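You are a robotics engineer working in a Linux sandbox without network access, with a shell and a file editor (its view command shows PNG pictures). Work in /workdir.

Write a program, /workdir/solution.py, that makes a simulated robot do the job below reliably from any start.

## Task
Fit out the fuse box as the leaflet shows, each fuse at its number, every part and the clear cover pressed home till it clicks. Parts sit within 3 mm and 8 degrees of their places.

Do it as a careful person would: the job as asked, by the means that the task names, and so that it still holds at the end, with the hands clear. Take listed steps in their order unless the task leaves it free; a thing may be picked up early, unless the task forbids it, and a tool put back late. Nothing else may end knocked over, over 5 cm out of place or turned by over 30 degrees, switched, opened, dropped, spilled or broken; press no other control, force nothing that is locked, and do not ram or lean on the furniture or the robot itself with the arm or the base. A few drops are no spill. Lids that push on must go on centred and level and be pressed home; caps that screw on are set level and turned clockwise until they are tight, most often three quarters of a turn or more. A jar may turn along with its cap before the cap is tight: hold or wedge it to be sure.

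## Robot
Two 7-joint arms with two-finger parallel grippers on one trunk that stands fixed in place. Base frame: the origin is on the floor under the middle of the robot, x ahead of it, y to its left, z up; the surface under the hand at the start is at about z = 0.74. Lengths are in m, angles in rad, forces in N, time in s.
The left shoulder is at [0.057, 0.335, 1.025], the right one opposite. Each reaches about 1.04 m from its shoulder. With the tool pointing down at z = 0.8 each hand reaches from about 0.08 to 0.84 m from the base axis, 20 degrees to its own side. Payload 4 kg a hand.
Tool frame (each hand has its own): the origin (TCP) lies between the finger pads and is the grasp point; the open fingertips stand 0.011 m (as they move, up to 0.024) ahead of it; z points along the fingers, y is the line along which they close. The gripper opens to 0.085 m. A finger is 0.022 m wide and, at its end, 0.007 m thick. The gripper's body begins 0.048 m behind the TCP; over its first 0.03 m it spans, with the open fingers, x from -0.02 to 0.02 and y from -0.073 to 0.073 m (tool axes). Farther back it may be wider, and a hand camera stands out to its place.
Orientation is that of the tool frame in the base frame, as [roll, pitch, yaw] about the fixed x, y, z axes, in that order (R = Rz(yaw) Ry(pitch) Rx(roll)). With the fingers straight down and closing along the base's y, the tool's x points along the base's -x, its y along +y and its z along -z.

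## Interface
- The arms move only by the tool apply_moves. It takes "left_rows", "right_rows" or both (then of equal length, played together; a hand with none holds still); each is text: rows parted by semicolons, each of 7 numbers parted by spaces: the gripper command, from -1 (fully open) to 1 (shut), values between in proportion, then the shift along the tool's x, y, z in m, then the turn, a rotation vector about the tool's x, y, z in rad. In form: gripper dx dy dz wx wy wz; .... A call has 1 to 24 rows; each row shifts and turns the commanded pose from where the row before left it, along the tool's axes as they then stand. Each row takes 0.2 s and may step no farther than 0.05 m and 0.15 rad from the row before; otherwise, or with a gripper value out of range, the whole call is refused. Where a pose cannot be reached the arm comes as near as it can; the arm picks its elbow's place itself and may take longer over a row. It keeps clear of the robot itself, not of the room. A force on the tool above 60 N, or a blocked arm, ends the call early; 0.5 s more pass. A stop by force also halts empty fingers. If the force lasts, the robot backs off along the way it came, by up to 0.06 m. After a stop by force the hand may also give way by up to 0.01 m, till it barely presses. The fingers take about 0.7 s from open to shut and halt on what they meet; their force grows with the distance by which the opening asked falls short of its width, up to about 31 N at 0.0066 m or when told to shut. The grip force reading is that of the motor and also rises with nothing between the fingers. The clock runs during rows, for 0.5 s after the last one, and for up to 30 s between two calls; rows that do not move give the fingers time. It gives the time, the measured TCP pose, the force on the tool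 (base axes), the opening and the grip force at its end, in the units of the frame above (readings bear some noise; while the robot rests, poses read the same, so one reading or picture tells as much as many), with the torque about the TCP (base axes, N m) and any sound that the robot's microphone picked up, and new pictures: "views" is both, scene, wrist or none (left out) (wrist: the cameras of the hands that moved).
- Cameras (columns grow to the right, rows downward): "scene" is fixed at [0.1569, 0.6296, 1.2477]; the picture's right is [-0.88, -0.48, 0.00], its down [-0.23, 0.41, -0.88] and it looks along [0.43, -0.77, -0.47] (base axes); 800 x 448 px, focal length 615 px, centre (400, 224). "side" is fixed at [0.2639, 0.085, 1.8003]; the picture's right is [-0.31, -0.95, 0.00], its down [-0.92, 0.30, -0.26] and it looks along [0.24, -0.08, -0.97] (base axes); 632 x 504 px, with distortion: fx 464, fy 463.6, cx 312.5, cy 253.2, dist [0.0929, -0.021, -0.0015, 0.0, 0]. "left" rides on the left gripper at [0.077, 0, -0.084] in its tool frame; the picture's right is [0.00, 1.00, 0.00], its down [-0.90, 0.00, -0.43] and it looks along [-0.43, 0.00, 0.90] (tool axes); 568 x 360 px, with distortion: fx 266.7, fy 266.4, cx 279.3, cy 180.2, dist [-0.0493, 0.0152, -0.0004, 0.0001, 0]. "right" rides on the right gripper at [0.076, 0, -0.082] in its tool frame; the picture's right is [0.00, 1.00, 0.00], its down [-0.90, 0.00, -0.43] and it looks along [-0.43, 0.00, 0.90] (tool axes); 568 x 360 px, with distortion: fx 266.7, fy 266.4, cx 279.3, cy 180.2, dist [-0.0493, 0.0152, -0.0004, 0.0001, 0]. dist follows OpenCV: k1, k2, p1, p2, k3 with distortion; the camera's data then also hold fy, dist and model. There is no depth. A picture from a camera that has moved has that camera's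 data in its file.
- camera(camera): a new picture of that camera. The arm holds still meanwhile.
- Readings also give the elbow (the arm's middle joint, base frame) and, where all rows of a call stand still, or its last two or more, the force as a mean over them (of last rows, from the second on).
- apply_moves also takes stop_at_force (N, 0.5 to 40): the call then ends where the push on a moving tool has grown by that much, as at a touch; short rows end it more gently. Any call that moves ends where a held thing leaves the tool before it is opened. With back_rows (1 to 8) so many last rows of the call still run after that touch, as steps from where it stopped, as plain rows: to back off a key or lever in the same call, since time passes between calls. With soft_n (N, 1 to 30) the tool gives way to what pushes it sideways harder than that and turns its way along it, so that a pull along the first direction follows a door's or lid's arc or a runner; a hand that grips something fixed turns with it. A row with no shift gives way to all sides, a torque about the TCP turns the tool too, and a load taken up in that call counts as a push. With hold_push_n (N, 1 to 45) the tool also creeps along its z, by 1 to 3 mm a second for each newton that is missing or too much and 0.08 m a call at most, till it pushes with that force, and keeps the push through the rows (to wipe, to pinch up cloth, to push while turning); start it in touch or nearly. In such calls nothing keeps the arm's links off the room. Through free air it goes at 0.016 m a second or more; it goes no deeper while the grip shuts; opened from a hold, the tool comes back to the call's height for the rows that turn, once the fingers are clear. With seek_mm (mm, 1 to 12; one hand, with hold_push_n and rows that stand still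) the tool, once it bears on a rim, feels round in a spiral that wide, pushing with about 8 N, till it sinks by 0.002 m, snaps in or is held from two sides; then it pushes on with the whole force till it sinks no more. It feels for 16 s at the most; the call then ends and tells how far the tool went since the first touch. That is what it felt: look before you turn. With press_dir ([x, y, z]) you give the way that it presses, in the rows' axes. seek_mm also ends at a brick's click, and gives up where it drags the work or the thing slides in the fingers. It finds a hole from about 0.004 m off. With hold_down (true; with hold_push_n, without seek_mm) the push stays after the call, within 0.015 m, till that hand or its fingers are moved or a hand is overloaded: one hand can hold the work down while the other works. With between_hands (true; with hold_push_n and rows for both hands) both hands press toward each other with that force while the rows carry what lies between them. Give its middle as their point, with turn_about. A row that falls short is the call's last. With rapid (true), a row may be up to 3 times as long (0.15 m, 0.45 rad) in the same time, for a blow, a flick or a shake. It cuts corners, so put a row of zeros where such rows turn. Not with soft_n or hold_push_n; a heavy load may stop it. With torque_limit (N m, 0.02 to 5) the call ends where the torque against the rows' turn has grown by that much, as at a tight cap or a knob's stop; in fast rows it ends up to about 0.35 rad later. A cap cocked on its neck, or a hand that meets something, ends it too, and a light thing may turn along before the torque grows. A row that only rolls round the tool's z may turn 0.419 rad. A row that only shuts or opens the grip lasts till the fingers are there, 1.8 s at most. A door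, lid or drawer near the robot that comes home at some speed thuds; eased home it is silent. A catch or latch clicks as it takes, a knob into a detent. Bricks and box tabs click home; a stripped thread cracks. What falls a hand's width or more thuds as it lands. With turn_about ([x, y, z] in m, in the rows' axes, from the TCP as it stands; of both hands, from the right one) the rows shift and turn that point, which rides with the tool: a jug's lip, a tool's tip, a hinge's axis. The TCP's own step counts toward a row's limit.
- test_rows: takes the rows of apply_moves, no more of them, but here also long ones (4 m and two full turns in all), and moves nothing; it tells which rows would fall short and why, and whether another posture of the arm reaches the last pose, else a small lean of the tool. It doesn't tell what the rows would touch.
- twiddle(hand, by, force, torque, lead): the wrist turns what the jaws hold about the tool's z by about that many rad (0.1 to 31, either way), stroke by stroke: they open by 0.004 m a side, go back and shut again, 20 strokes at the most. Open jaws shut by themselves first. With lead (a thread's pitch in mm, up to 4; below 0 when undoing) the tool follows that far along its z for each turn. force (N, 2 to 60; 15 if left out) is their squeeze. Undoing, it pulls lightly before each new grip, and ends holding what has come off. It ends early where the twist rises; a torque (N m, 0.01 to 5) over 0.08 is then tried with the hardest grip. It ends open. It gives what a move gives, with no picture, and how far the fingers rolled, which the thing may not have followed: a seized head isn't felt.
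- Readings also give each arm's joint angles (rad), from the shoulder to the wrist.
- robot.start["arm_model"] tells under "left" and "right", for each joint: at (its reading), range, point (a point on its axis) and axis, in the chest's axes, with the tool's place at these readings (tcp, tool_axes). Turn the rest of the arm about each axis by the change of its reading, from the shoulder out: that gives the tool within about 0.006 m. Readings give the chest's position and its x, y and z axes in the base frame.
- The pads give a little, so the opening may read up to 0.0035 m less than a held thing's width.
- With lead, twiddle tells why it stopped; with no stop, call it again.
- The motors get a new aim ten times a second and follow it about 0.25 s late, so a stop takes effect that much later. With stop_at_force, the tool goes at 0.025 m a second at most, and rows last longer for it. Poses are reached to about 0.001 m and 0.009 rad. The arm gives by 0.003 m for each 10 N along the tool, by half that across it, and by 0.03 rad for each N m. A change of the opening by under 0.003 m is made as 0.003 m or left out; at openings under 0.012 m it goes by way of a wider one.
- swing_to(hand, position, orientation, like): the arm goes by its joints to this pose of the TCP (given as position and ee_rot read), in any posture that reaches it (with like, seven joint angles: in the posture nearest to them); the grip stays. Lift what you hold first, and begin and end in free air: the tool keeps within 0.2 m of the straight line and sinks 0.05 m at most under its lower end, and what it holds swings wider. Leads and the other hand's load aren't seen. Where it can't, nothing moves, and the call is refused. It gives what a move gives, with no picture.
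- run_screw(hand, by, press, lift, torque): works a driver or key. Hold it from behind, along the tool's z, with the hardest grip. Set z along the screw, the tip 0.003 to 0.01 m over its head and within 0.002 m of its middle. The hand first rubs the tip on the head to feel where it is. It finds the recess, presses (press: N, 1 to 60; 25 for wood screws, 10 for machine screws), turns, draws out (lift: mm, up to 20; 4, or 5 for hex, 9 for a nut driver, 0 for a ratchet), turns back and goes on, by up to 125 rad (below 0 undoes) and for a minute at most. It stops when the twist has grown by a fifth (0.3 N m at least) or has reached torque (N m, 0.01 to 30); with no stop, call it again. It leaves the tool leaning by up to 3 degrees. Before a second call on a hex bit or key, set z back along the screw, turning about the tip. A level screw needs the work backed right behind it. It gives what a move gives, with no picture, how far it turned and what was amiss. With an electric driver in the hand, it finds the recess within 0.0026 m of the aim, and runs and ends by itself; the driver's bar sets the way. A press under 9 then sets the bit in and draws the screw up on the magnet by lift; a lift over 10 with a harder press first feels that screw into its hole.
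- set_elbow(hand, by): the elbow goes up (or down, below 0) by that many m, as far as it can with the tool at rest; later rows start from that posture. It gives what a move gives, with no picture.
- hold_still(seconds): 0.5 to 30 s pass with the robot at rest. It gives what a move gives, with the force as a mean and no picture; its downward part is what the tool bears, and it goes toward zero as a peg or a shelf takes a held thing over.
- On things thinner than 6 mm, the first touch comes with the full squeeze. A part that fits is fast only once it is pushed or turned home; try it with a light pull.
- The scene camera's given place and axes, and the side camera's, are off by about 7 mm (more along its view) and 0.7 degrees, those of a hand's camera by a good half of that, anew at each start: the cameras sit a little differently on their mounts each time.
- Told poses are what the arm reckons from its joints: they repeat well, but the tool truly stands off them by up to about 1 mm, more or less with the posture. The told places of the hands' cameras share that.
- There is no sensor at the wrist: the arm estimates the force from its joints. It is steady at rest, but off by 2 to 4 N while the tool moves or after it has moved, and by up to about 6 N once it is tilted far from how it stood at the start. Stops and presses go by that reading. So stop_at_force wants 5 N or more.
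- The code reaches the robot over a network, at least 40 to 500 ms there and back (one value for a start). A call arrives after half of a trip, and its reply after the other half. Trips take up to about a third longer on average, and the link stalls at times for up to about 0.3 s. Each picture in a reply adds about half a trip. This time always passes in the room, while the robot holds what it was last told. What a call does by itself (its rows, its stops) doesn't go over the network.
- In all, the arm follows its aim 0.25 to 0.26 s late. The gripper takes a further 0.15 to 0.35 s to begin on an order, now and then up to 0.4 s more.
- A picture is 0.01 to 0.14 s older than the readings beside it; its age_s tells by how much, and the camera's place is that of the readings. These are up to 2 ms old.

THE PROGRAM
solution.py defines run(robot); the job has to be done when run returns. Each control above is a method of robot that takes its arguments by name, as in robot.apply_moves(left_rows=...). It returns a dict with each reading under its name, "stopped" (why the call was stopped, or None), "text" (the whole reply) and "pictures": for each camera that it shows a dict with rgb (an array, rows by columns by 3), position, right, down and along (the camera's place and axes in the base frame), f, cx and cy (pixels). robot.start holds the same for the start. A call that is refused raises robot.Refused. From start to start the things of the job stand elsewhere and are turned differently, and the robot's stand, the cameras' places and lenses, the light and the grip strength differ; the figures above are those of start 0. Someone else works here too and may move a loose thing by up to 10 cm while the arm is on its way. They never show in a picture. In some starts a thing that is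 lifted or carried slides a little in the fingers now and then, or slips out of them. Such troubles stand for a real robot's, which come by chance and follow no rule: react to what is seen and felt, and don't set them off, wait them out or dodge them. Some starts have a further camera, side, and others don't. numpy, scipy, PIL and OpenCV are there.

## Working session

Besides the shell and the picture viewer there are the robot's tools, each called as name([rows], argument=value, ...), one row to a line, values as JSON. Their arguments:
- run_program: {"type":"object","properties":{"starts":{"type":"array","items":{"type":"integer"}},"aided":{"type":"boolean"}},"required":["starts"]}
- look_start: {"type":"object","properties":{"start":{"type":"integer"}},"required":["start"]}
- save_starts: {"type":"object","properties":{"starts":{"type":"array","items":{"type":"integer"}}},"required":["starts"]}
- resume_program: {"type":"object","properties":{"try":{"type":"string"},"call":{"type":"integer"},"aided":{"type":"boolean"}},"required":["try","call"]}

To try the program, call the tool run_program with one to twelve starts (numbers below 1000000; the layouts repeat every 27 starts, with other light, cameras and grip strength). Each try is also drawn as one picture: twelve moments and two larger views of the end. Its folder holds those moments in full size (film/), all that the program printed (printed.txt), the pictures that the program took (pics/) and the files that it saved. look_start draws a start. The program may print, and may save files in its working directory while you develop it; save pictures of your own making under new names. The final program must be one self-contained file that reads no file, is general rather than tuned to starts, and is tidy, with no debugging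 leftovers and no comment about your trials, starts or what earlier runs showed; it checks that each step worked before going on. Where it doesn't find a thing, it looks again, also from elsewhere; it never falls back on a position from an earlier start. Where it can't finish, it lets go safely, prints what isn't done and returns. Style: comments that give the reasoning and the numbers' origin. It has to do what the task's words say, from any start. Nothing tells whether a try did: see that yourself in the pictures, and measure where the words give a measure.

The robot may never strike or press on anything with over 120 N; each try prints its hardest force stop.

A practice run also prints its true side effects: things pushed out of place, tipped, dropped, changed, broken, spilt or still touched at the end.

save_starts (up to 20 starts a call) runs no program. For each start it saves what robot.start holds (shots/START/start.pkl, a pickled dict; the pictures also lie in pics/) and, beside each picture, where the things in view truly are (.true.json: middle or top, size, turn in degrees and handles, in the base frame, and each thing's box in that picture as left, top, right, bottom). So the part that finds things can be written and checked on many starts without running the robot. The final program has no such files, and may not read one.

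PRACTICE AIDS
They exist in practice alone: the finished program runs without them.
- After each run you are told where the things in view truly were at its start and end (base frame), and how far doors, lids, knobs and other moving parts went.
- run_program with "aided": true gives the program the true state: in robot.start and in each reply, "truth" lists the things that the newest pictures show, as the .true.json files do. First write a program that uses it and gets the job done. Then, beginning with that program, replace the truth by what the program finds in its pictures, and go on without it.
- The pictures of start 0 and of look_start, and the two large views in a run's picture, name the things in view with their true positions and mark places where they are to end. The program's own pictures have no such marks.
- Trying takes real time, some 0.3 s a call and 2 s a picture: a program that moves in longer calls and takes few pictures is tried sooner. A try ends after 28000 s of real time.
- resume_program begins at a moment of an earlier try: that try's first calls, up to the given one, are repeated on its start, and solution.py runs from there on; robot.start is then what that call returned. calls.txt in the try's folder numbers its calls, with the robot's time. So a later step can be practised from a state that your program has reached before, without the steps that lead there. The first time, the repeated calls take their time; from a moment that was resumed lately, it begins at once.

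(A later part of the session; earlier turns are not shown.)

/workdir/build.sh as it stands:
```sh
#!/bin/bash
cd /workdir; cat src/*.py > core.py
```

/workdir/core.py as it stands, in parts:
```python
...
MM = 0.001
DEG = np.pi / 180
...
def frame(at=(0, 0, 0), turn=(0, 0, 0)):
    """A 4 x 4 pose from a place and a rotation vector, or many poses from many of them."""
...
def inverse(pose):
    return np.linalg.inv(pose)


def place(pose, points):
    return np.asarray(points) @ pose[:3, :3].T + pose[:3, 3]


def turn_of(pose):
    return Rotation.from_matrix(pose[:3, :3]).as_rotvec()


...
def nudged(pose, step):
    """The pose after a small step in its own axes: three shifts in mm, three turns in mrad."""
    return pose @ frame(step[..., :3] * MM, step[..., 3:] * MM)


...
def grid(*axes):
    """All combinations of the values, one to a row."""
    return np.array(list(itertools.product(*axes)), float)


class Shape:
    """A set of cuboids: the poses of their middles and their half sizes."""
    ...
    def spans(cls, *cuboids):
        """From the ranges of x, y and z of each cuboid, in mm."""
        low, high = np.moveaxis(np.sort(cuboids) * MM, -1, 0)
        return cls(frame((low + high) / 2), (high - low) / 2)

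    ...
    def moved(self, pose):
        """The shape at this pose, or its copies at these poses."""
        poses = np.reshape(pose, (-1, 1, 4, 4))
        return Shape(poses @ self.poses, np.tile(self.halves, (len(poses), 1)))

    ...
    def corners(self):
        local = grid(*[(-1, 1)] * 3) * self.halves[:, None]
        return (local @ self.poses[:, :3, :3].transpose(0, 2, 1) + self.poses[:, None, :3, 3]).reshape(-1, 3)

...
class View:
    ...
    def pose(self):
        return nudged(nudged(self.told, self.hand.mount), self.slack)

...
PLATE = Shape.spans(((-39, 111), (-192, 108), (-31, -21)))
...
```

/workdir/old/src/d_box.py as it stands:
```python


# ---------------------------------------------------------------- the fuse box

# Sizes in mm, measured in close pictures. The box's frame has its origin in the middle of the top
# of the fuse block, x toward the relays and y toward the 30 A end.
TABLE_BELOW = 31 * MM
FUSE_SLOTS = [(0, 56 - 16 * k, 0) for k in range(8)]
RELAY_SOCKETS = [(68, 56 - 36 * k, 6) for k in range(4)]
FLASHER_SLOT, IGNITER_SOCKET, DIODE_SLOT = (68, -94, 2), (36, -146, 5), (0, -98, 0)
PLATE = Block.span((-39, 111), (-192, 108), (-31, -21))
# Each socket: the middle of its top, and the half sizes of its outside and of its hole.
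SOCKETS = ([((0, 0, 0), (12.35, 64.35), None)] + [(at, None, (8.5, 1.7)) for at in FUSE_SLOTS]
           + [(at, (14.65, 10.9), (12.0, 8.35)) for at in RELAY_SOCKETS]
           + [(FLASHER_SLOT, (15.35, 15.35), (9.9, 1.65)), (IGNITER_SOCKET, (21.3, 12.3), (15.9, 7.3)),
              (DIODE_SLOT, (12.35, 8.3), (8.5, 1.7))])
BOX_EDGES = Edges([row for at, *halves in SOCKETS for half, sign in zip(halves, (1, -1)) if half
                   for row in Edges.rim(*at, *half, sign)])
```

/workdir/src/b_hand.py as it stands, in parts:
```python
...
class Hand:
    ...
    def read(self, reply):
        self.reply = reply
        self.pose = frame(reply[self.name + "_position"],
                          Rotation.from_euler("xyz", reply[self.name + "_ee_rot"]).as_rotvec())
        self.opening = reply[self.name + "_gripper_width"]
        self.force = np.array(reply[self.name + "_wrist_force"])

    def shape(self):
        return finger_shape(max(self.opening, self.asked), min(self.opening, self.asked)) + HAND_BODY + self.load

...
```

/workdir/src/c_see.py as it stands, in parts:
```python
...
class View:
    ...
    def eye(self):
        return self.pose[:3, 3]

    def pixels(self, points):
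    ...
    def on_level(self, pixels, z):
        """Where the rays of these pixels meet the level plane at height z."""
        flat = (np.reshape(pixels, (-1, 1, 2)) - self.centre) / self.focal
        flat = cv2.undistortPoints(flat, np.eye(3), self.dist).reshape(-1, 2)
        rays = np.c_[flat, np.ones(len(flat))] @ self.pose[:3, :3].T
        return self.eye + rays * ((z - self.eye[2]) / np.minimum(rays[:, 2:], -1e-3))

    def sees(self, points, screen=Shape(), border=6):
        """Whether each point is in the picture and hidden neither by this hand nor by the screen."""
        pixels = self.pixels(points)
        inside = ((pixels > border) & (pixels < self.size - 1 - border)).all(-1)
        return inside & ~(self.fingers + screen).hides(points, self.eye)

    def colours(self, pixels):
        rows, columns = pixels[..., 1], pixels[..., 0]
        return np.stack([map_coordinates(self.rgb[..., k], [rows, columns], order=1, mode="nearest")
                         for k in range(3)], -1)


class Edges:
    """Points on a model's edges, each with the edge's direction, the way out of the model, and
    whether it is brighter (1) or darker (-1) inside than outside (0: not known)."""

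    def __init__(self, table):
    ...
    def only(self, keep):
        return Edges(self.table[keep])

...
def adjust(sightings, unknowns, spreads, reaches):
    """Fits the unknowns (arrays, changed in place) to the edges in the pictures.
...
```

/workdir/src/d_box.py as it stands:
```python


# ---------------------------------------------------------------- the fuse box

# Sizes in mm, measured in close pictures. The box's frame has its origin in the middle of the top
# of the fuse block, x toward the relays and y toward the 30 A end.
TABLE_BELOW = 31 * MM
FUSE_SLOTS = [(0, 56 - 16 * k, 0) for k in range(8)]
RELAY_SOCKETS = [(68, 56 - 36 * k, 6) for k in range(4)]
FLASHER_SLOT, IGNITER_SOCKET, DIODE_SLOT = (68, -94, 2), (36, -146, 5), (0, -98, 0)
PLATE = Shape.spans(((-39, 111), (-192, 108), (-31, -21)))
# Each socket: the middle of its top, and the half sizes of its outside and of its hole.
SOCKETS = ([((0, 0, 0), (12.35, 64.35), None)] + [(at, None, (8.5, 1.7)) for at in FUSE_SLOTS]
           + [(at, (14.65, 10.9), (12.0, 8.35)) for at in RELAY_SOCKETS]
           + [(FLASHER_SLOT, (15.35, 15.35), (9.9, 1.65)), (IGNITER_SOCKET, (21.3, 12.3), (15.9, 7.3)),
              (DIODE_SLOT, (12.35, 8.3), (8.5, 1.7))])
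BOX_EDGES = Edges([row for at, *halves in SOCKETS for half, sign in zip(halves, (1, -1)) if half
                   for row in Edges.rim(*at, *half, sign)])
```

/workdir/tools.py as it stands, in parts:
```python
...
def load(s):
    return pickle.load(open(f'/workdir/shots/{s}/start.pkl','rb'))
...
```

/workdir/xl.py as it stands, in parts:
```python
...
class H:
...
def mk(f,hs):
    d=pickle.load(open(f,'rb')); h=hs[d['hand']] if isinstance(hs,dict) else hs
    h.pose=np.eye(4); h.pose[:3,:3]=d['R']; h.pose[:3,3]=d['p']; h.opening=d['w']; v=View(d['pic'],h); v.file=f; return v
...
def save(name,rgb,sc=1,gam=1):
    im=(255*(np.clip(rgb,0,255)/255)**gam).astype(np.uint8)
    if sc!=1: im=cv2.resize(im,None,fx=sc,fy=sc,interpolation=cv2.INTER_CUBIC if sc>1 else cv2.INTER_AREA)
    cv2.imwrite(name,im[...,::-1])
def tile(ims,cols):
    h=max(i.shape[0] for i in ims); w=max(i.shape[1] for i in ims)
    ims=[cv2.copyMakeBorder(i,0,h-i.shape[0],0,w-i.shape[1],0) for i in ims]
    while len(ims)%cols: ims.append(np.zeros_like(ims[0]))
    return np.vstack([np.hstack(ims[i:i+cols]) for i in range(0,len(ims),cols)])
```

View /workdir/tmp/a.png

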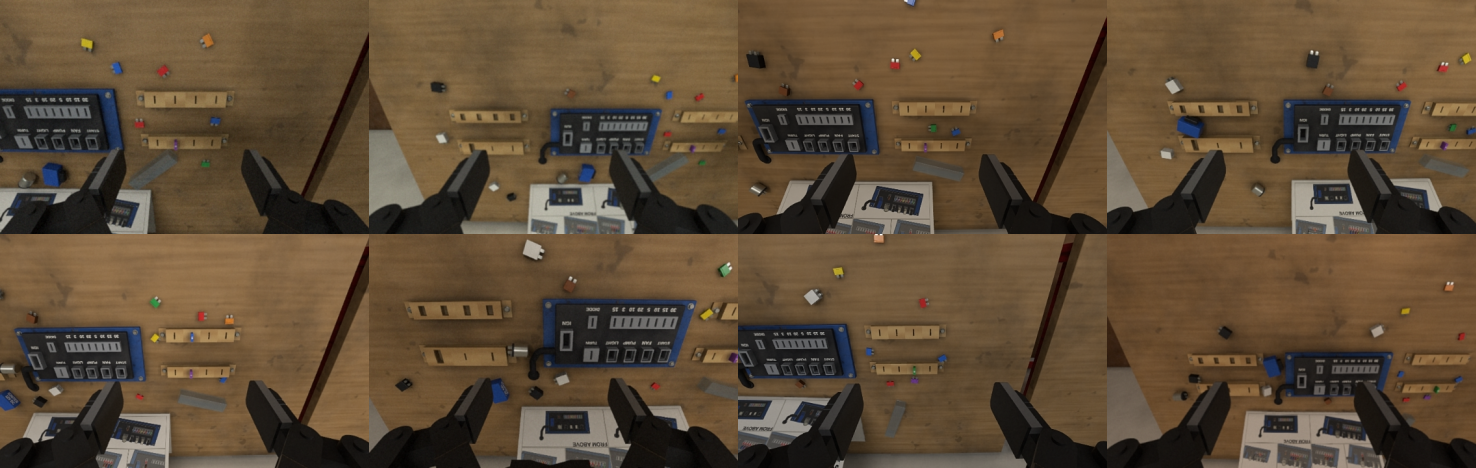

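```bash
cd /workdir && python3 - <<'E'
s=open('src/c_see.py').read()
s=s.replace('''    def colours(self, pixels):
        rows, columns = pixels[..., 1], pixels[..., 0]
        return np.stack([map_coordinates(self.rgb[..., k], [rows, columns], order=1, mode="nearest")
                         for k in range(3)], -1)
''','''    def colours(self, pixels):
        rows, columns = pixels[..., 1], pixels[..., 0]
        return np.stack([map_coordinates(self.rgb[..., k], [rows, columns], order=1, mode="nearest")
                         for k in range(3)], -1)

    def plan(self, pose, xs, ys):
        """The picture as it falls on the x-y plane of a pose: a row for each x, a column for each y."""
        points = np.stack(np.meshgrid(xs, ys, 0, indexing="ij"), -1)[:, :, 0]
        return cv2.remap(self.rgb, np.float32(self.pixels(place(pose, points))), None, cv2.INTER_LINEAR)
''')
open('src/c_see.py','w').write(s)
s=open('src/d_box.py').read()
s+='''

def spot_box(view):
    """The box's pose from one picture, by its pattern of grey sockets on black, or None."""
    pitch = 1.5
    xs, ys = np.arange(-16, 90, pitch), np.arange(-165, 75, pitch)
    pattern = np.zeros((len(xs), len(ys)), np.float32)
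    for (x, y, _), *halves in SOCKETS:
        for half, shade in zip(halves, (1, 0)):
            if half:
                pattern[np.ix_(np.abs(xs - x) < half[0], np.abs(ys - y) < half[1])] = shade
    middle, span = view.on_level(view.centre, TABLE + BOX_HEIGHT)[0], np.arange(-240, 240, pitch) * MM
    best, found = 0.4, None
    # Several heights are tried, since the camera may sit 15 mm off along its line of sight.
    for yaw, rise in grid(np.arange(-12, 13, 3) * DEG, np.arange(-16, 25, 8) * MM):
        plane = frame(middle + Z * rise, Z * yaw)
        grey = np.log(view.plan(plane, span * 0.7, span * 0.7).mean(-1) + 8) if False else np.log(view.plan(plane, span, span).mean(-1) + 8)
        _, match, _, (column, row) = cv2.minMaxLoc(cv2.matchTemplate(grey, pattern, cv2.TM_CCOEFF_NORMED))
        if match > best:
            best, found = match, plane @ frame((span[row] - xs[0] * MM, span[column] - ys[0] * MM, -3 * MM))
    view.match = best
    return found


def box_edges(view, pose, screen=Shape()):
    return BOX_EDGES.only(view.sees(place(pose, BOX_EDGES.points), screen))


def calibrate(hand, views):
    """Finds the box's pose and the camera's true place on the hand from views all round the box.
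    Gives whether they agree."""
    spots = [(view, spot) for view in views if (spot := spot_box(view)) is not None]
    if len(spots) < 4:
        return False
    first = spots[0][1]
    rough, step = frame((*first[:2, 3], TABLE + BOX_HEIGHT), Z * turn_of(first)[2]), np.zeros(6)
    good = []
    for view, spot in spots:
        # Each view is first made to fit by itself; what all have in common then goes to the mount.
        error = inverse(view.pose) @ rough @ inverse(spot) @ view.pose
        view.slack[:] = np.r_[error[:3, 3], turn_of(error)] / MM
        share, = adjust(lambda: [(view, lambda: rough, box_edges(view, rough))], [view.slack], [[30] * 6], (4, 3, 2, 1.5))
        view.share = share
        if share > 0.5:
            good.append(view)
    if len(good) < 4:
        return False
    shares = adjust(lambda: [(view, lambda: nudged(rough, step), box_edges(view, rough)) for view in good],
                    [hand.mount, step, *[view.slack for view in good]],
                    [[5, 5, 8, 10, 10, 10], [30, 30, 1, 1, 1, 50], *[SLACK] * len(good)], (1.5, 1.5, 1.5))
    hand.box = nudged(rough, step)
    return shares
'''
s=s.replace("np.log(view.plan(plane, span * 0.7, span * 0.7).mean(-1) + 8) if False else ","")
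s=s.replace("TABLE_BELOW = 31 * MM","TABLE, BOX_HEIGHT = 0.74, 31 * MM\nSLACK = [0.4, 0.4, 0.4, 1, 1, 1]")
open('src/d_box.py','w').write(s)
E
./build.sh; cat > tmp/cal.py <<'E'
import sys; sys.path.insert(0,'/workdir')
from xl import *
out={}
for d in sorted(glob.glob('/workdir/runs/02[45]_start*')):
    s=int(d.split('start')[-1])
    for n,ks in(('right',(2,3,4,5)),('left',(2,3,4,5,1))):
        h=H(n); vs=[mk(f,h) for k in ks if os.path.exists(f:=f'{d}/sv_{n[0]}{k}.pkl')]
        t=time.time(); r=calibrate(h,vs)
        print(s,n[0],np.array([getattr(v,'match',0) for v in vs]),np.array([getattr(v,'share',0) for v in vs]),end=' ')
        if r: print(h.mount.round(1),(h.box[:3,3]*1e3).round(1),(turn_of(h.box)*1e3).round(1),np.abs([v.slack for v in vs if getattr(v,'share',0)>.5]).max().round(1),f'{time.time()-t:.1f}'); out[s,n]=(h.mount,h.box)
        else: print('no')
pickle.dump(out,open('/workdir/tmp/cal.pkl','wb'))
E
python3 tmp/cal.py
```

```text
1 r [0.65 0.58 0.64 0.56] [0.89 0.89 0.96 0.86] [ 1.2 -0.7 -1.1  4.6 -0.9  2.7] [547.2 -18.7 770.3] [ 0.1 -0.1 -3.9] 0.4 5.2
1 l [0.64 0.58 0.63 0.4  0.4 ] [0 0 0 0 0] no
11 r [0.65 0.47 0.66 0.56] [0.93 0.65 0.94 0.88] [ 0.6  2.  -6.2  3.8 -0.6 -1. ] [546.7  81.9 770.6] [ 0.3 -0.2  1.3] 0.3 5.7
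11 l [0.65 0.4  0.64 0.4  0.4 ] [0 0 0 0 0] no
14 r [0.64 0.63 0.66 0.56] [0.98 0.97 0.88 0.95] [-1.3 -1.3 -0.3  1.6  7.3 -3. ] [596.2  32.  770.7] [-0.3  0.4 -2.8] 0.6 5.8
14 l [0.65 0.55 0.69 0.53 0.4 ] [0.89 0.87 0.93 0.92 0.  ] [ 1.1  0.  -3.  -4.3  6.4 -1.4] [597.2  32.1 771.3] [-0.1  0.1  1.2] 0.4 8.6
15 r [0.64 0.46 0.65 0.5 ] [0.93 0.89 0.87 0.85] [ 0.4 -2.7  9.8 -0.5  2.4 -2.3] [596.6 -17.9 770.8] [-0.5  0.3 -1.9] 0.2 4.5
15 l [0.59 0.56 0.68 0.4  0.4 ] [0 0 0 0 0] no
2 r [0.63 0.59 0.63 0.55] [0.96 0.96 0.88 0.94] [-2.8  0.8  2.1 -0.1  2.3  1.4] [598.1  32.5 770. ] [-0.2  0.1 -2.6] 0.4 5.7
2 l [0.65 0.5  0.69 0.51 0.4 ] [0.96 0.84 0.94 0.94 0.  ] [-0.2 -2.1  3.9 -9.9 -6.7  5.6] [597.2  30.3 771.2] [-0.7  0.1  0.7] 1.1 8.3
20 r [0.62 0.59 0.66 0.55] [0.91 0.98 0.95 0.94] [-0.7 -0.6 -0.6  3.1 -1.5 -0.6] [596.8  32.1 770.9] [-0.  -0.1  1.6] 0.8 5.4
20 l [0.63 0.5  0.68 0.48 0.4 ] [0.94 0.82 0.96 0.95 0.  ] [-0.2  3.   0.9  0.8 -1.8 -9.8] [597.4  32.7 772.1] [-0.2  0.1  4.1] 0.7 7.8
23 r [0.66 0.61 0.63 0.52] [0.97 0.91 0.94 0.87] [-1.1  1.   0.6 -1.7  0.1  2.8] [546.7 -18.4 770.9] [-0.2  0.1 -1.2] 0.6 5.4
23 l [0.69 0.63 0.67 0.4  0.4 ] [0 0 0 0 0] no
26 r [0.4 0.4 0.4 0.4] [0 0 0 0] no
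26 l [0.62 0.4  0.59 0.4  0.4 ] [0 0 0 0 0] no
6 r [0.68 0.59 0.61 0.46] [0.93 0.86 0.81 0.88] [-0.6  4.2  8.9  1.9  2.   1.3] [546.6 -18.4 771.1] [-0.2  0.1 -1.9] 0.3 4.6
6 l [0.66 0.63 0.64 0.4  0.4 ] [0 0 0 0 0] no
7 r [0.64 0.47 0.66 0.57] [0.94 0.48 0.92 0.89] no
7 l [0.4 0.4] [0 0] no
9 r [0.66 0.67 0.65 0.56] [0.95 0.96 0.95 0.89] [ 4.  -1.2  2.7 -0.9 -6.8  3.2] [547.2  31.7 770.4] [ 0.   0.1 -4. ] 0.6 6.6
9 l [0.67 0.55 0.63 0.4  0.4 ] [0 0 0 0 0] no
```

```bash
cd /workdir && python3 - <<'E'
s=open('src/d_box.py').read()
a=s.index('def spot_box'); 
s=s[:a]+'''def spot_box(view, near=None):
    """How well the box's pattern of grey sockets on black shows in the picture, and at what pose."""
    pitch = 1.5
    xs, ys = np.arange(-16, 90, pitch), np.arange(-165, 75, pitch)
    pattern = np.zeros((len(xs), len(ys)), np.float32)
    for (x, y, _), *halves in SOCKETS:
        for half, shade in zip(halves, (1, 0)):
            if half:
                pattern[np.ix_(np.abs(xs - x) < half[0], np.abs(ys - y) < half[1])] = shade
    if near is None:
        near, margin, yaws = frame(view.on_level(view.centre, TABLE + BOX_HEIGHT)[0]), 180, np.arange(-12, 13, 3)
    else:
        margin, yaws = 36, (-1.5, 0, 1.5)
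    rows, columns = (np.arange(span[0] - margin, span[-1] + margin, pitch) * MM for span in (xs, ys))
    finds = []
    # Several heights are tried, since the camera may sit 15 mm off along its line of sight.
    for yaw, rise in grid(yaws, np.arange(-16, 25, 8)):
        plane = near @ frame(Z * rise * MM, Z * yaw * DEG)
        grey = np.log(view.plan(plane, rows, columns).mean(-1) + 8)
        _, match, _, (column, row) = cv2.minMaxLoc(cv2.matchTemplate(grey, pattern, cv2.TM_CCOEFF_NORMED))
        finds.append((match, plane @ frame(np.array([row * pitch - margin, column * pitch - margin, -3]) * MM)))
    return max(finds, key=lambda find: find[0])


def box_edges(view, pose, screen=Shape()):
    return BOX_EDGES.only(view.sees(place(pose, BOX_EDGES.points), screen))


def calibrate(hand, views, rough):
    """Finds the box's pose and the camera's true place on the hand from views all round the box.
    Gives whether enough views fitted."""
    step, good = np.zeros(6), []
    for view in views:
        # Each view is first made to fit by itself; what all have in common then goes to the mount.
        error = inverse(view.pose) @ rough @ inverse(spot_box(view, rough)[1]) @ view.pose
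        view.slack[:] = np.r_[error[:3, 3], turn_of(error)] / MM
        share, = adjust(lambda: [(view, lambda: rough, box_edges(view, rough))], [view.slack], [[30] * 6],
                        (5, 4, 3, 2, 1.5))
        view.share = share
        if share > 0.6:
            good.append(view)
    if len(good) < 3:
        return False
    adjust(lambda: [(view, lambda: nudged(rough, step), box_edges(view, rough)) for view in good],
           [hand.mount, step, *[view.slack for view in good]],
           [[5, 5, 8, 10, 10, 10], [30, 30, 1, 1, 1, 50], *[SLACK] * len(good)], (1.5, 1.5, 1.5))
    hand.box = nudged(rough, step)
    return True
'''
open('src/d_box.py','w').write(s)
E
./build.sh; cat > tmp/cal.py <<'E'
import sys; sys.path.insert(0,'/workdir')
from xl import *
out={}
for d in sorted(glob.glob('/workdir/runs/02[45]_start*')):
    s=int(d.split('start')[-1]); st=pickle.load(open(f'shots/{s}/start.pkl','rb'))
    sp=[spot_box(mk(f'{d}/sv_r{k}.pkl',H())) for k in (2,)]+[spot_box(mk(f'{d}/sv_r{k}.pkl',H())) for k in (0,7)]
    print(s,[round(m,2) for m,_ in sp]); first=max(sp,key=lambda f:f[0])[1]; rough=frame((*first[:2,3],TABLE+BOX_HEIGHT),Z*turn_of(first)[2])
    for n,ks in(('right',(2,3,4,5)),('left',(2,3,4,5,1))):
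        h=H(n); vs=[mk(f,h) for k in ks if os.path.exists(f:=f'{d}/sv_{n[0]}{k}.pkl')]
        t=time.time(); r=calibrate(h,vs,rough)
        print(' ',n[0],np.array([getattr(v,'share',0) for v in vs]),end=' ')
        if r: print(h.mount.round(1),(h.box[:3,3]*1e3).round(1),(turn_of(h.box)*1e3).round(1),np.abs([v.slack for v in vs if getattr(v,'share',0)>.6]).max().round(1),f'{time.time()-t:.1f}'); out[s,n]=(h.mount,h.box); rough=h.box
        else: print('no')
pickle.dump(out,open('/workdir/tmp/cal.pkl','wb'))
E
python3 tmp/cal.py
```

```text
1 [0.65, 0.44, 0.45]
  r [0.89 0.89 0.96 0.86] [ 1.2 -0.7 -1.1  4.6 -0.9  2.7] [547.2 -18.7 770.3] [ 0.1 -0.1 -3.9] 0.4 1.4
  l [0.92 0.94 0.94 0.91 0.12] [-2.2 -2.2 -3.5  4.8  7.8 -1. ] [547.2 -18.5 771.2] [-0.4 -0.4 -1. ] 0.5 1.4
11 [0.65, 0.4, 0.45]
  r [0.93 0.38 0.95 0.88] [ 0.6  2.  -6.2  3.8 -0.6 -1.1] [546.7  81.9 770.7] [ 0.2 -0.1  1.3] 0.3 1.3
  l [0.98 0.75 0.9  0.91 0.14] [-2.   0.8  3.7  0.4  3.8  7.6] [546.7  82.8 771.7] [0.3 0.  0.3] 0.4 1.5
14 [0.65, 0.42, 0.45]
  r [0.98 0.97 0.88 0.95] [-1.3 -1.3 -0.3  1.7  7.3 -3. ] [596.2  32.  770.7] [-0.3  0.4 -2.8] 0.6 0.7
  l [0.91 0.87 0.93 0.92 0.64] [ 1.   0.  -3.3 -5.1  6.3 -1.8] [597.   32.2 771.5] [-0.5  0.4  1.6] 0.6 0.9
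15 [0.65, 0.39, 0.45]
  r [0.93 0.89 0.87 0.86] [ 0.3 -2.7  9.8 -0.5  2.5 -2.4] [596.6 -17.9 770.8] [-0.5  0.3 -1.8] 0.2 1.2
  l [0.95 0.94 0.92 0.95 0.21] [-2.2 -2.9  0.6  1.3 -2.1  2.8] [597.6 -17.8 771.8] [-0.9  0.1  2. ] 0.4 1.2
2 [0.64, 0.42, 0.45]
  r [0.96 0.96 0.88 0.92] [-2.8  0.8  2.1 -0.1  2.4  1.3] [598.1  32.5 770. ] [-0.2  0.1 -2.6] 0.4 1.1
  l [0.96 0.84 0.94 0.94 0.72] [ -0.2  -2.3   4.3 -10.6  -7.    4.9] [597.2  30.3 770.7] [-1.1  0.3  1.3] 1.0 1.3
20 [0.63, 0.41, 0.45]
  r [0.91 0.98 0.95 0.94] [-0.7 -0.6 -0.6  3.1 -1.5 -0.6] [596.8  32.1 770.9] [-0.  -0.1  1.6] 0.8 1.1
  l [0.97 0.81 0.96 0.96 0.32] [-0.2  3.   1.   0.7 -1.8 -9.8] [597.5  32.7 772. ] [-0.2  0.   4.1] 0.7 1.2
23 [0.66, 0.42, 0.45]
  r [0.97 0.91 0.94 0.87] [-1.1  1.   0.6 -1.7  0.1  2.8] [546.7 -18.4 770.9] [-0.2  0.1 -1.2] 0.6 0.9
  l [0.91 0.94 0.92 0.88 0.1 ] [ 0.1 -2.4  3.3 -2.7 -1.1 -4.5] [547.5 -19.2 771. ] [-0.5 -0.1  0.4] 0.4 0.9
26 [0.38, 0.43, 0.46]
  r [0. 0. 0. 0.] no
  l [0. 0. 0. 0. 0.] no
6 [0.67, 0.44, 0.45]
  r [0.93 0.86 0.81 0.87] [-0.6  4.2  8.9  1.9  2.   1.3] [546.6 -18.4 771.1] [-0.2  0.1 -1.9] 0.3 1.1
  l [0.97 0.89 0.89 0.95 0.08] [-3.2 -1.9 -0.8 -4.4 -1.   2.2] [547.4 -18.  772.1] [-0.6  0.   0.6] 0.5 1.1
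7 [0.64, 0.44, 0.46]
  r [0.94 0.37 0.9  0.89] [ 1.2 -0.9  1.9 -0.5  3.2  0.8] [548.   82.1 770.8] [ 0.3 -0.2 -1.7] 0.3 1.1
  l [0.35 0.14] no
9 [0.65, 0.44, 0.45]
  r [0.95 0.96 0.95 0.89] [ 4.  -1.2  2.7 -0.9 -6.8  3.2] [547.2  31.7 770.4] [ 0.   0.1 -4. ] 0.6 1.2
  l [0.97 0.76 0.9  0.91 0.11] [-1.2 -1.2  0.7 -2.7 -0.9  2.5] [547.   31.8 771.5] [-0.3  0.2 -2.8] 0.3 1.2
```

```bash
cd /workdir && sed -i 's/np.float32(self.pixels(place(pose, points))), None, cv2.INTER_LINEAR)/np.float32(self.pixels(place(pose, points))), None, cv2.INTER_LINEAR,\n                         borderMode=cv2.BORDER_REPLICATE)/' src/c_see.py && sed -i 's/view.plan(plane, rows, columns).mean(-1) + 8/view.plan(plane, rows, columns).min(-1) + 8/' src/d_box.py && ./build.sh && sed -i "s/for k in (2,)\]+\[spot_box(mk(f'{d}\/sv_r{k}.pkl',H())) for k in (0,7)\]/for k in (2,0,7)]+[spot_box(mk(f'{d}\/sv_l{k}.pkl',H())) for k in (1,5,6)]/" tmp/cal.py && python3 tmp/cal.py | grep -v "^  [rl] \[0.[89]"
cat >> xl.py <<'E'
def rundir(s): return glob.glob(f'/workdir/runs/02[45]_start{s}')[0]
def hands(s):
    C=pickle.load(open('/workdir/tmp/cal.pkl','rb')); hs={}
    for n in('left','right'):
        m,b=C.get((s,n),(None,C[s,'right' if (s,'right') in C else 'left'][1])); hs[n]=H(n,m); hs[n].box=b
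    return hs
def views(s,pat='*'):
    hs=hands(s); return [mk(f,hs) for f in sorted(glob.glob(f'{rundir(s)}/{pat}.pkl'))]
SS=[1,2,6,7,9,11,14,15,20,23,26]
E
cat > tmp/m4.py <<'E'
import sys; sys.path.insert(0,'/workdir')
from xl import *
xs=np.arange(170,-70,-.6); ys=np.arange(380,-500,-.6); rows=[]
for z in (-31,-17):
    ims=[]
    P=np.stack(np.meshgrid(xs,ys,0,indexing='ij'),-1).reshape(-1,3)*MM
    best=np.full(len(P),9.); img=np.zeros((len(P),3))
    for v in views(23):
        pose=v.hand.box@frame(Z*z*MM); W=place(pose,P)
        d=np.linalg.norm((W-v.eye)[:,:2],axis=1)/v.eye[2].__sub__(.74)+2*(v.eye[2]-.74)
        k=np.nonzero(d<np.minimum(best,1.5))[0]; k=k[v.sees(W[k])]
        img[k]=v.colours(v.pixels(W[k])); best[k]=d[k]
    im=255*(img.reshape(len(xs),len(ys),3)/255)**.7; im=np.ascontiguousarray(im)
    for x in range(-50,171,50): r=int((170-x)/.6); im[r,::6]=(0,255,255); cv2.putText(im,str(x),(0,r),0,.4,(255,255,0))
    for y in range(-450,380,50): c=int((380-y)/.6); im[::6,c]=(0,255,255); cv2.putText(im,str(y),(c,12),0,.4,(255,255,0))
    rows.append(im)
save('tmp/a.png',np.vstack(rows))
E
python3 tmp/m4.py
```

```text
1 [0.65, 0.24, 0.28, 0.34, 0.34, 0.26]
11 [0.65, 0.3, 0.3, 0.49, 0.46, 0.34]
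14 [0.65, 0.27, 0.33, 0.28, 0.53, 0.32]
15 [0.66, 0.25, 0.34, 0.27, 0.36, 0.31]
2 [0.65, 0.27, 0.31, 0.23, 0.5, 0.38]
20 [0.63, 0.27, 0.32, 0.29, 0.48, 0.36]
23 [0.66, 0.25, 0.29, 0.35, 0.45, 0.28]
26 [0.41, 0.27, 0.31, 0.44, 0.54, 0.29]
6 [0.67, 0.27, 0.28, 0.35, 0.46, 0.28]
7 [0.66, 0.26, 0.28, 0.44, 0.31, 0.31]
9 [0.67, 0.24, 0.3, 0.47, 0.35, 0.27]
```

View /workdir/tmp/a.png

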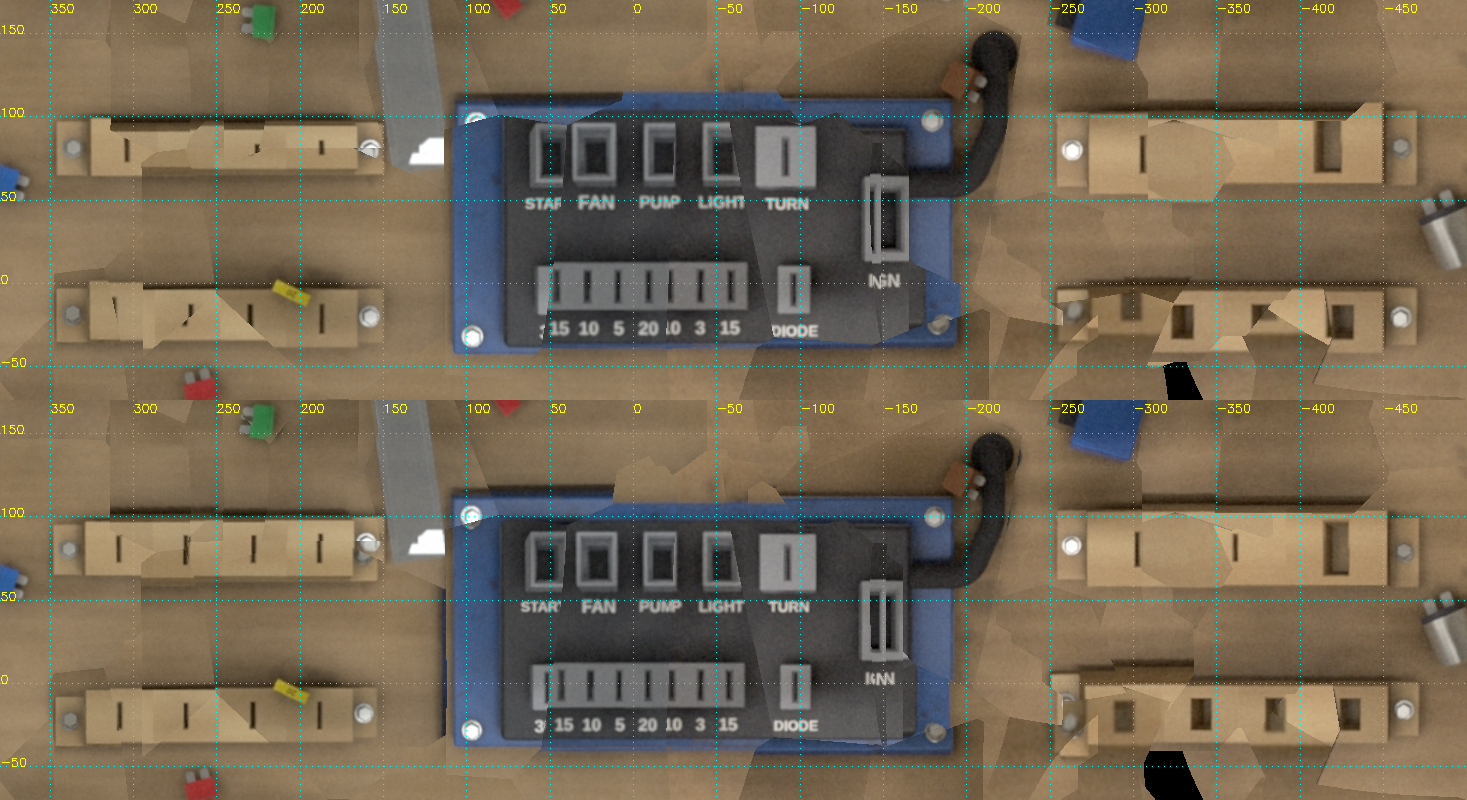

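```bash
cd /workdir && cat >> xl.py <<'E'
def draw(im,v,shape,col=(0,255,0),sc=1,off=(0,0)):
    C=shape.corners().reshape(-1,8,3)
    for c in C:
        if (place(inverse(v.pose),c)[:,2]<.02).any(): continue
        for a in range(8):
            for b in (1,2,4):
                if not a&b:
                    p=(v.pixels(np.linspace(c[a],c[a|b],6))-off+.5)*sc-.5
                    if np.abs(p).max()<3000: cv2.polylines(im,[np.int32(p*16)],False,col,1,cv2.LINE_AA,4)
def crop(v,at,r,sc,shapes=(),gam=.7):
    u=np.round(v.pixels(np.array(at))).astype(int); u=np.clip(u,0,v.size); im=cv2.copyMakeBorder(v.rgb,r,r,r,r,0)[u[1]:u[1]+2*r,u[0]:u[0]+2*r]
    im=np.uint8(np.clip(cv2.resize(255*(im/255)**gam,None,fx=sc,fy=sc,interpolation=cv2.INTER_CUBIC),0,255))
    for s,c in zip(shapes,[(0,255,0),(255,0,255),(0,255,255)]): draw(im,v,s,c,sc,u-r)
    return im
E
cat > tmp/m5.py <<'E'
import sys; sys.path.insert(0,'/workdir')
from xl import *
R=[(-19,16,168,328),(81,16,168,328),(-19,18,-452,-272),(81,22,-452,-272)]
F=Shape.spans(*[((x-h,x+h),(a,b),(-31,-17)) for x,h,a,b in R],*[((x-h,x+h),(a-20,b+20),(-31,-27)) for x,h,a,b in R],
  *[((x-6,x+6),(y-6,y+6),(-27,-22)) for x,h,a,b in R for y in (a-10,b+10)],((-32,104),(-164,80),(-21,-8)),((58,74),(-205,-164),(-22,-7)),((66,140),(-224,-204),(-26,-7)),((126,154),(-230,-202),(-31,-26)))+PLATE
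ims=[]
for s,at in [(23,(-19,165,-25)),(23,(81,165,-25)),(14,(-19,-265,-25)),(20,(81,-265,-25)),(20,(110,-215,-20)),(20,(70,-195,-20)),(14,(81,-455,-25)),(23,(-20,90,-15))]:
    c=[]
    for v in views(s):
        p=place(v.hand.box,np.array(at)*MM); r=p-v.eye
        if v.sees(p[None],border=50)[0]: c.append((np.hypot(*r[:2])/-r[2]/np.linalg.norm(r)**1.3,v,p))
    c.sort(key=lambda e:-e[0])
    for _,v,p in c[:2]: ims.append(crop(v,p,48,3.5,[F.moved(v.hand.box)]))
save('tmp/a.png',tile(ims,4))
E
python3 tmp/m5.py
```

```text
(no output)
```

View /workdir/tmp/a.png

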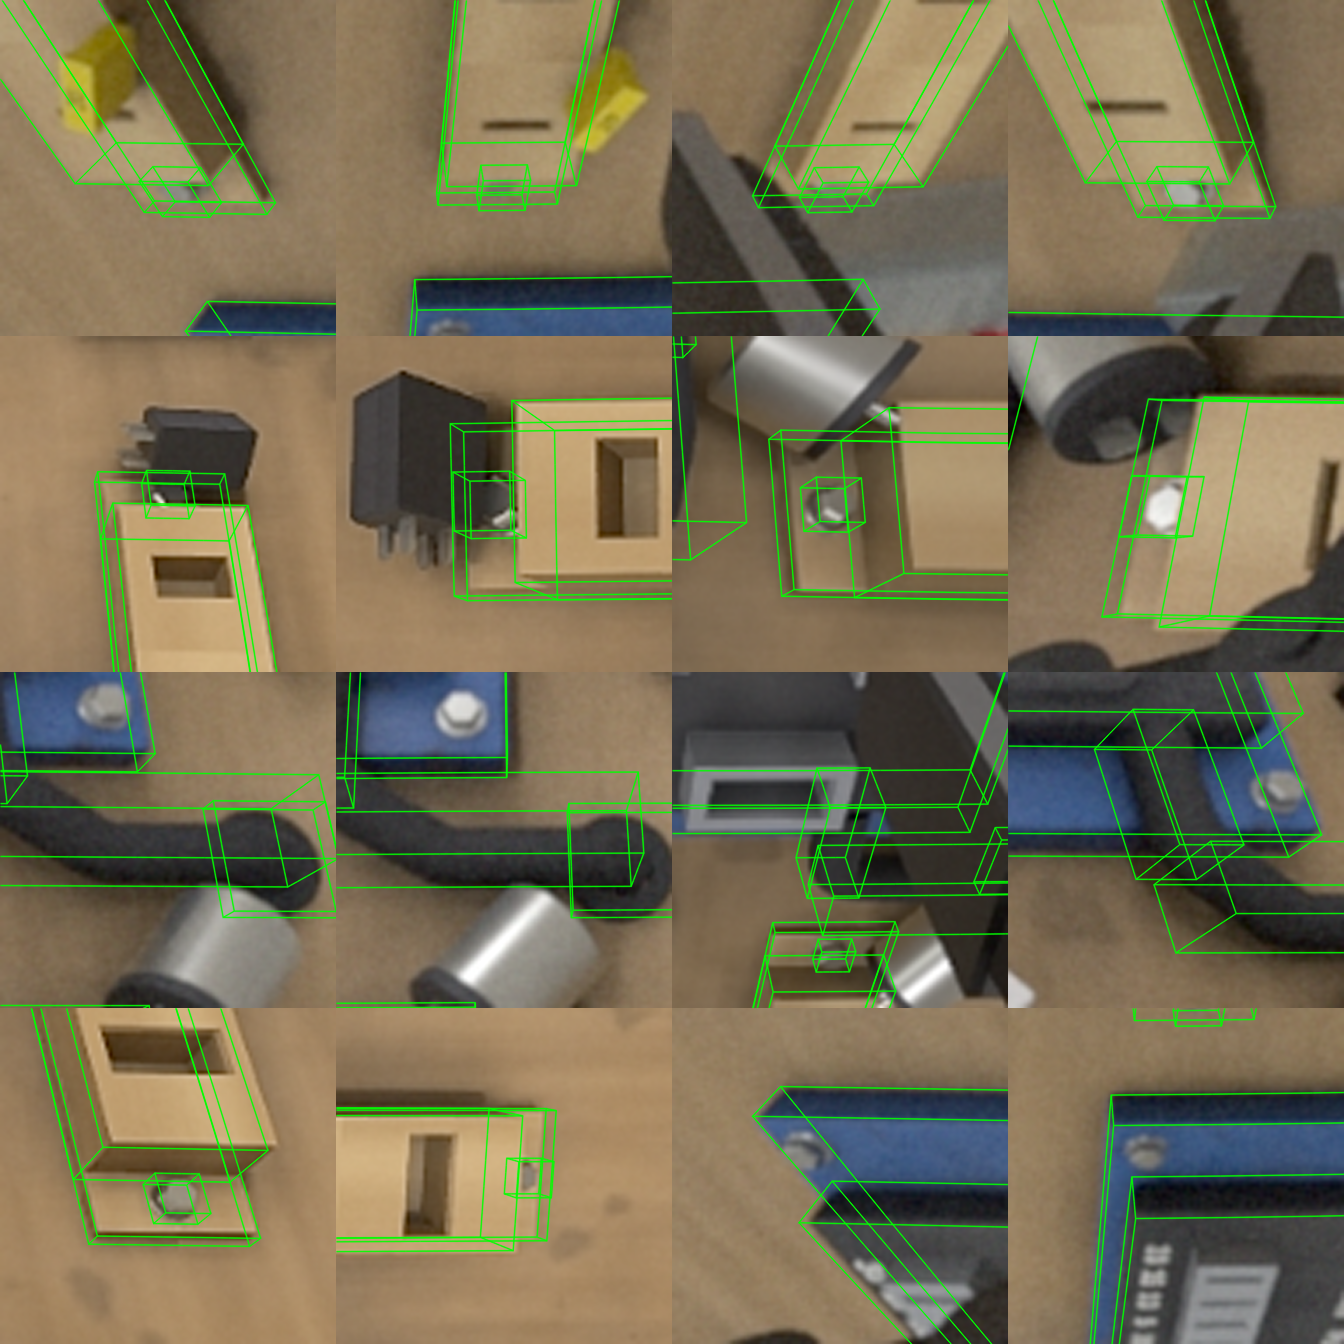

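```bash
cd /workdir && cat > tmp/m6.py <<'E'
import sys; sys.path.insert(0,'/workdir')
from xl import *
from scipy.optimize import minimize
V=[]
for s in (1,2,6,14,15):
    for v in views(s):
        p=place(v.hand.box,np.array([[70,-200,-20],[140,-215,-25]])*MM)
        if v.sees(p,border=20).all() and np.linalg.norm(p[0]-v.eye)<.33:
            g=v.rgb; dark=(g[...,0]<g[...,2]*1.35+2)&(g[...,2]<g[...,0]*1.4+2)&(g.max(-1)<70)
            d=cv2.distanceTransform(dark.astype(np.uint8),cv2.DIST_L2,5)-cv2.distanceTransform((~dark).astype(np.uint8),cv2.DIST_L2,5)
            V.append((v,d*np.linalg.norm(p[0]-v.eye)/.267))
print(len(V))
def sc(P): return np.mean([np.clip(map_coordinates(d,v.pixels(place(v.hand.box,P*MM)).T[::-1],order=1),-5,9) for v,d in V],0)
for y in (-180,-190,-198):
    P=grid(np.arange(55,90,1.),[y],np.arange(-30,0,1.)); k=sc(P); print(P[k.argmax()],k.max())
for x in (80,90,100,110,120,130,140):
    P=grid([x],np.arange(-225,-195,1.),np.arange(-32,0,1.)); k=sc(P); print(P[k.argmax()],k.max())
ims=[]
for s in (1,7,14,26):
    v=views(s,'sv_r6')[0]; w=views(s,'sv_l5')[0]
    xs=np.arange(.95,.62,-.001); ys=np.arange(.3,-.4,-.001)
    im=np.where((ys>-.06)[None,:,None],w.plan(frame(Z*.74),xs,ys),v.plan(frame(Z*.74),xs,ys)).copy()
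    for x in np.arange(.7,.95,.05): r=int((.95-x)/.001); im[r,::6]=(0,255,255); cv2.putText(im,f'{x:.2f}',(0,r),0,.4,(255,255,0))
    for y in np.arange(-.3,.3,.1): c=int((.3-y)/.001); im[::6,c]=(0,255,255); cv2.putText(im,f'{y:.1f}',(c,320),0,.4,(255,255,0))
    ims.append(im)
d=pickle.load(open('shots/1/start.pkl','rb')); ims.append(d['pictures']['scene']['rgb'][:330,:700].astype(np.float32))
d=pickle.load(open('shots/14/start.pkl','rb')); ims.append(d['pictures']['scene']['rgb'][:330,:700].astype(np.float32))
save('tmp/a.png',tile(ims,2))
E
python3 tmp/m6.py
```

```text
22
[  67. -180.  -14.] 7.676402106783729
[  67. -190.  -14.] 7.964375999020597
[  68. -198.  -14.] 7.773267218256504
[  80. -208.  -17.] 7.473063289060168
[  90. -213.  -20.] 6.664638919016435
[ 100. -216.  -23.] 6.626973923373265
[ 110. -216.  -23.] 6.415204773455306
[ 120. -216.  -23.] 6.485291650693899
[ 130. -216.  -23.] 7.451130150007333
[ 140. -215.  -25.] 7.9537606980644595
```

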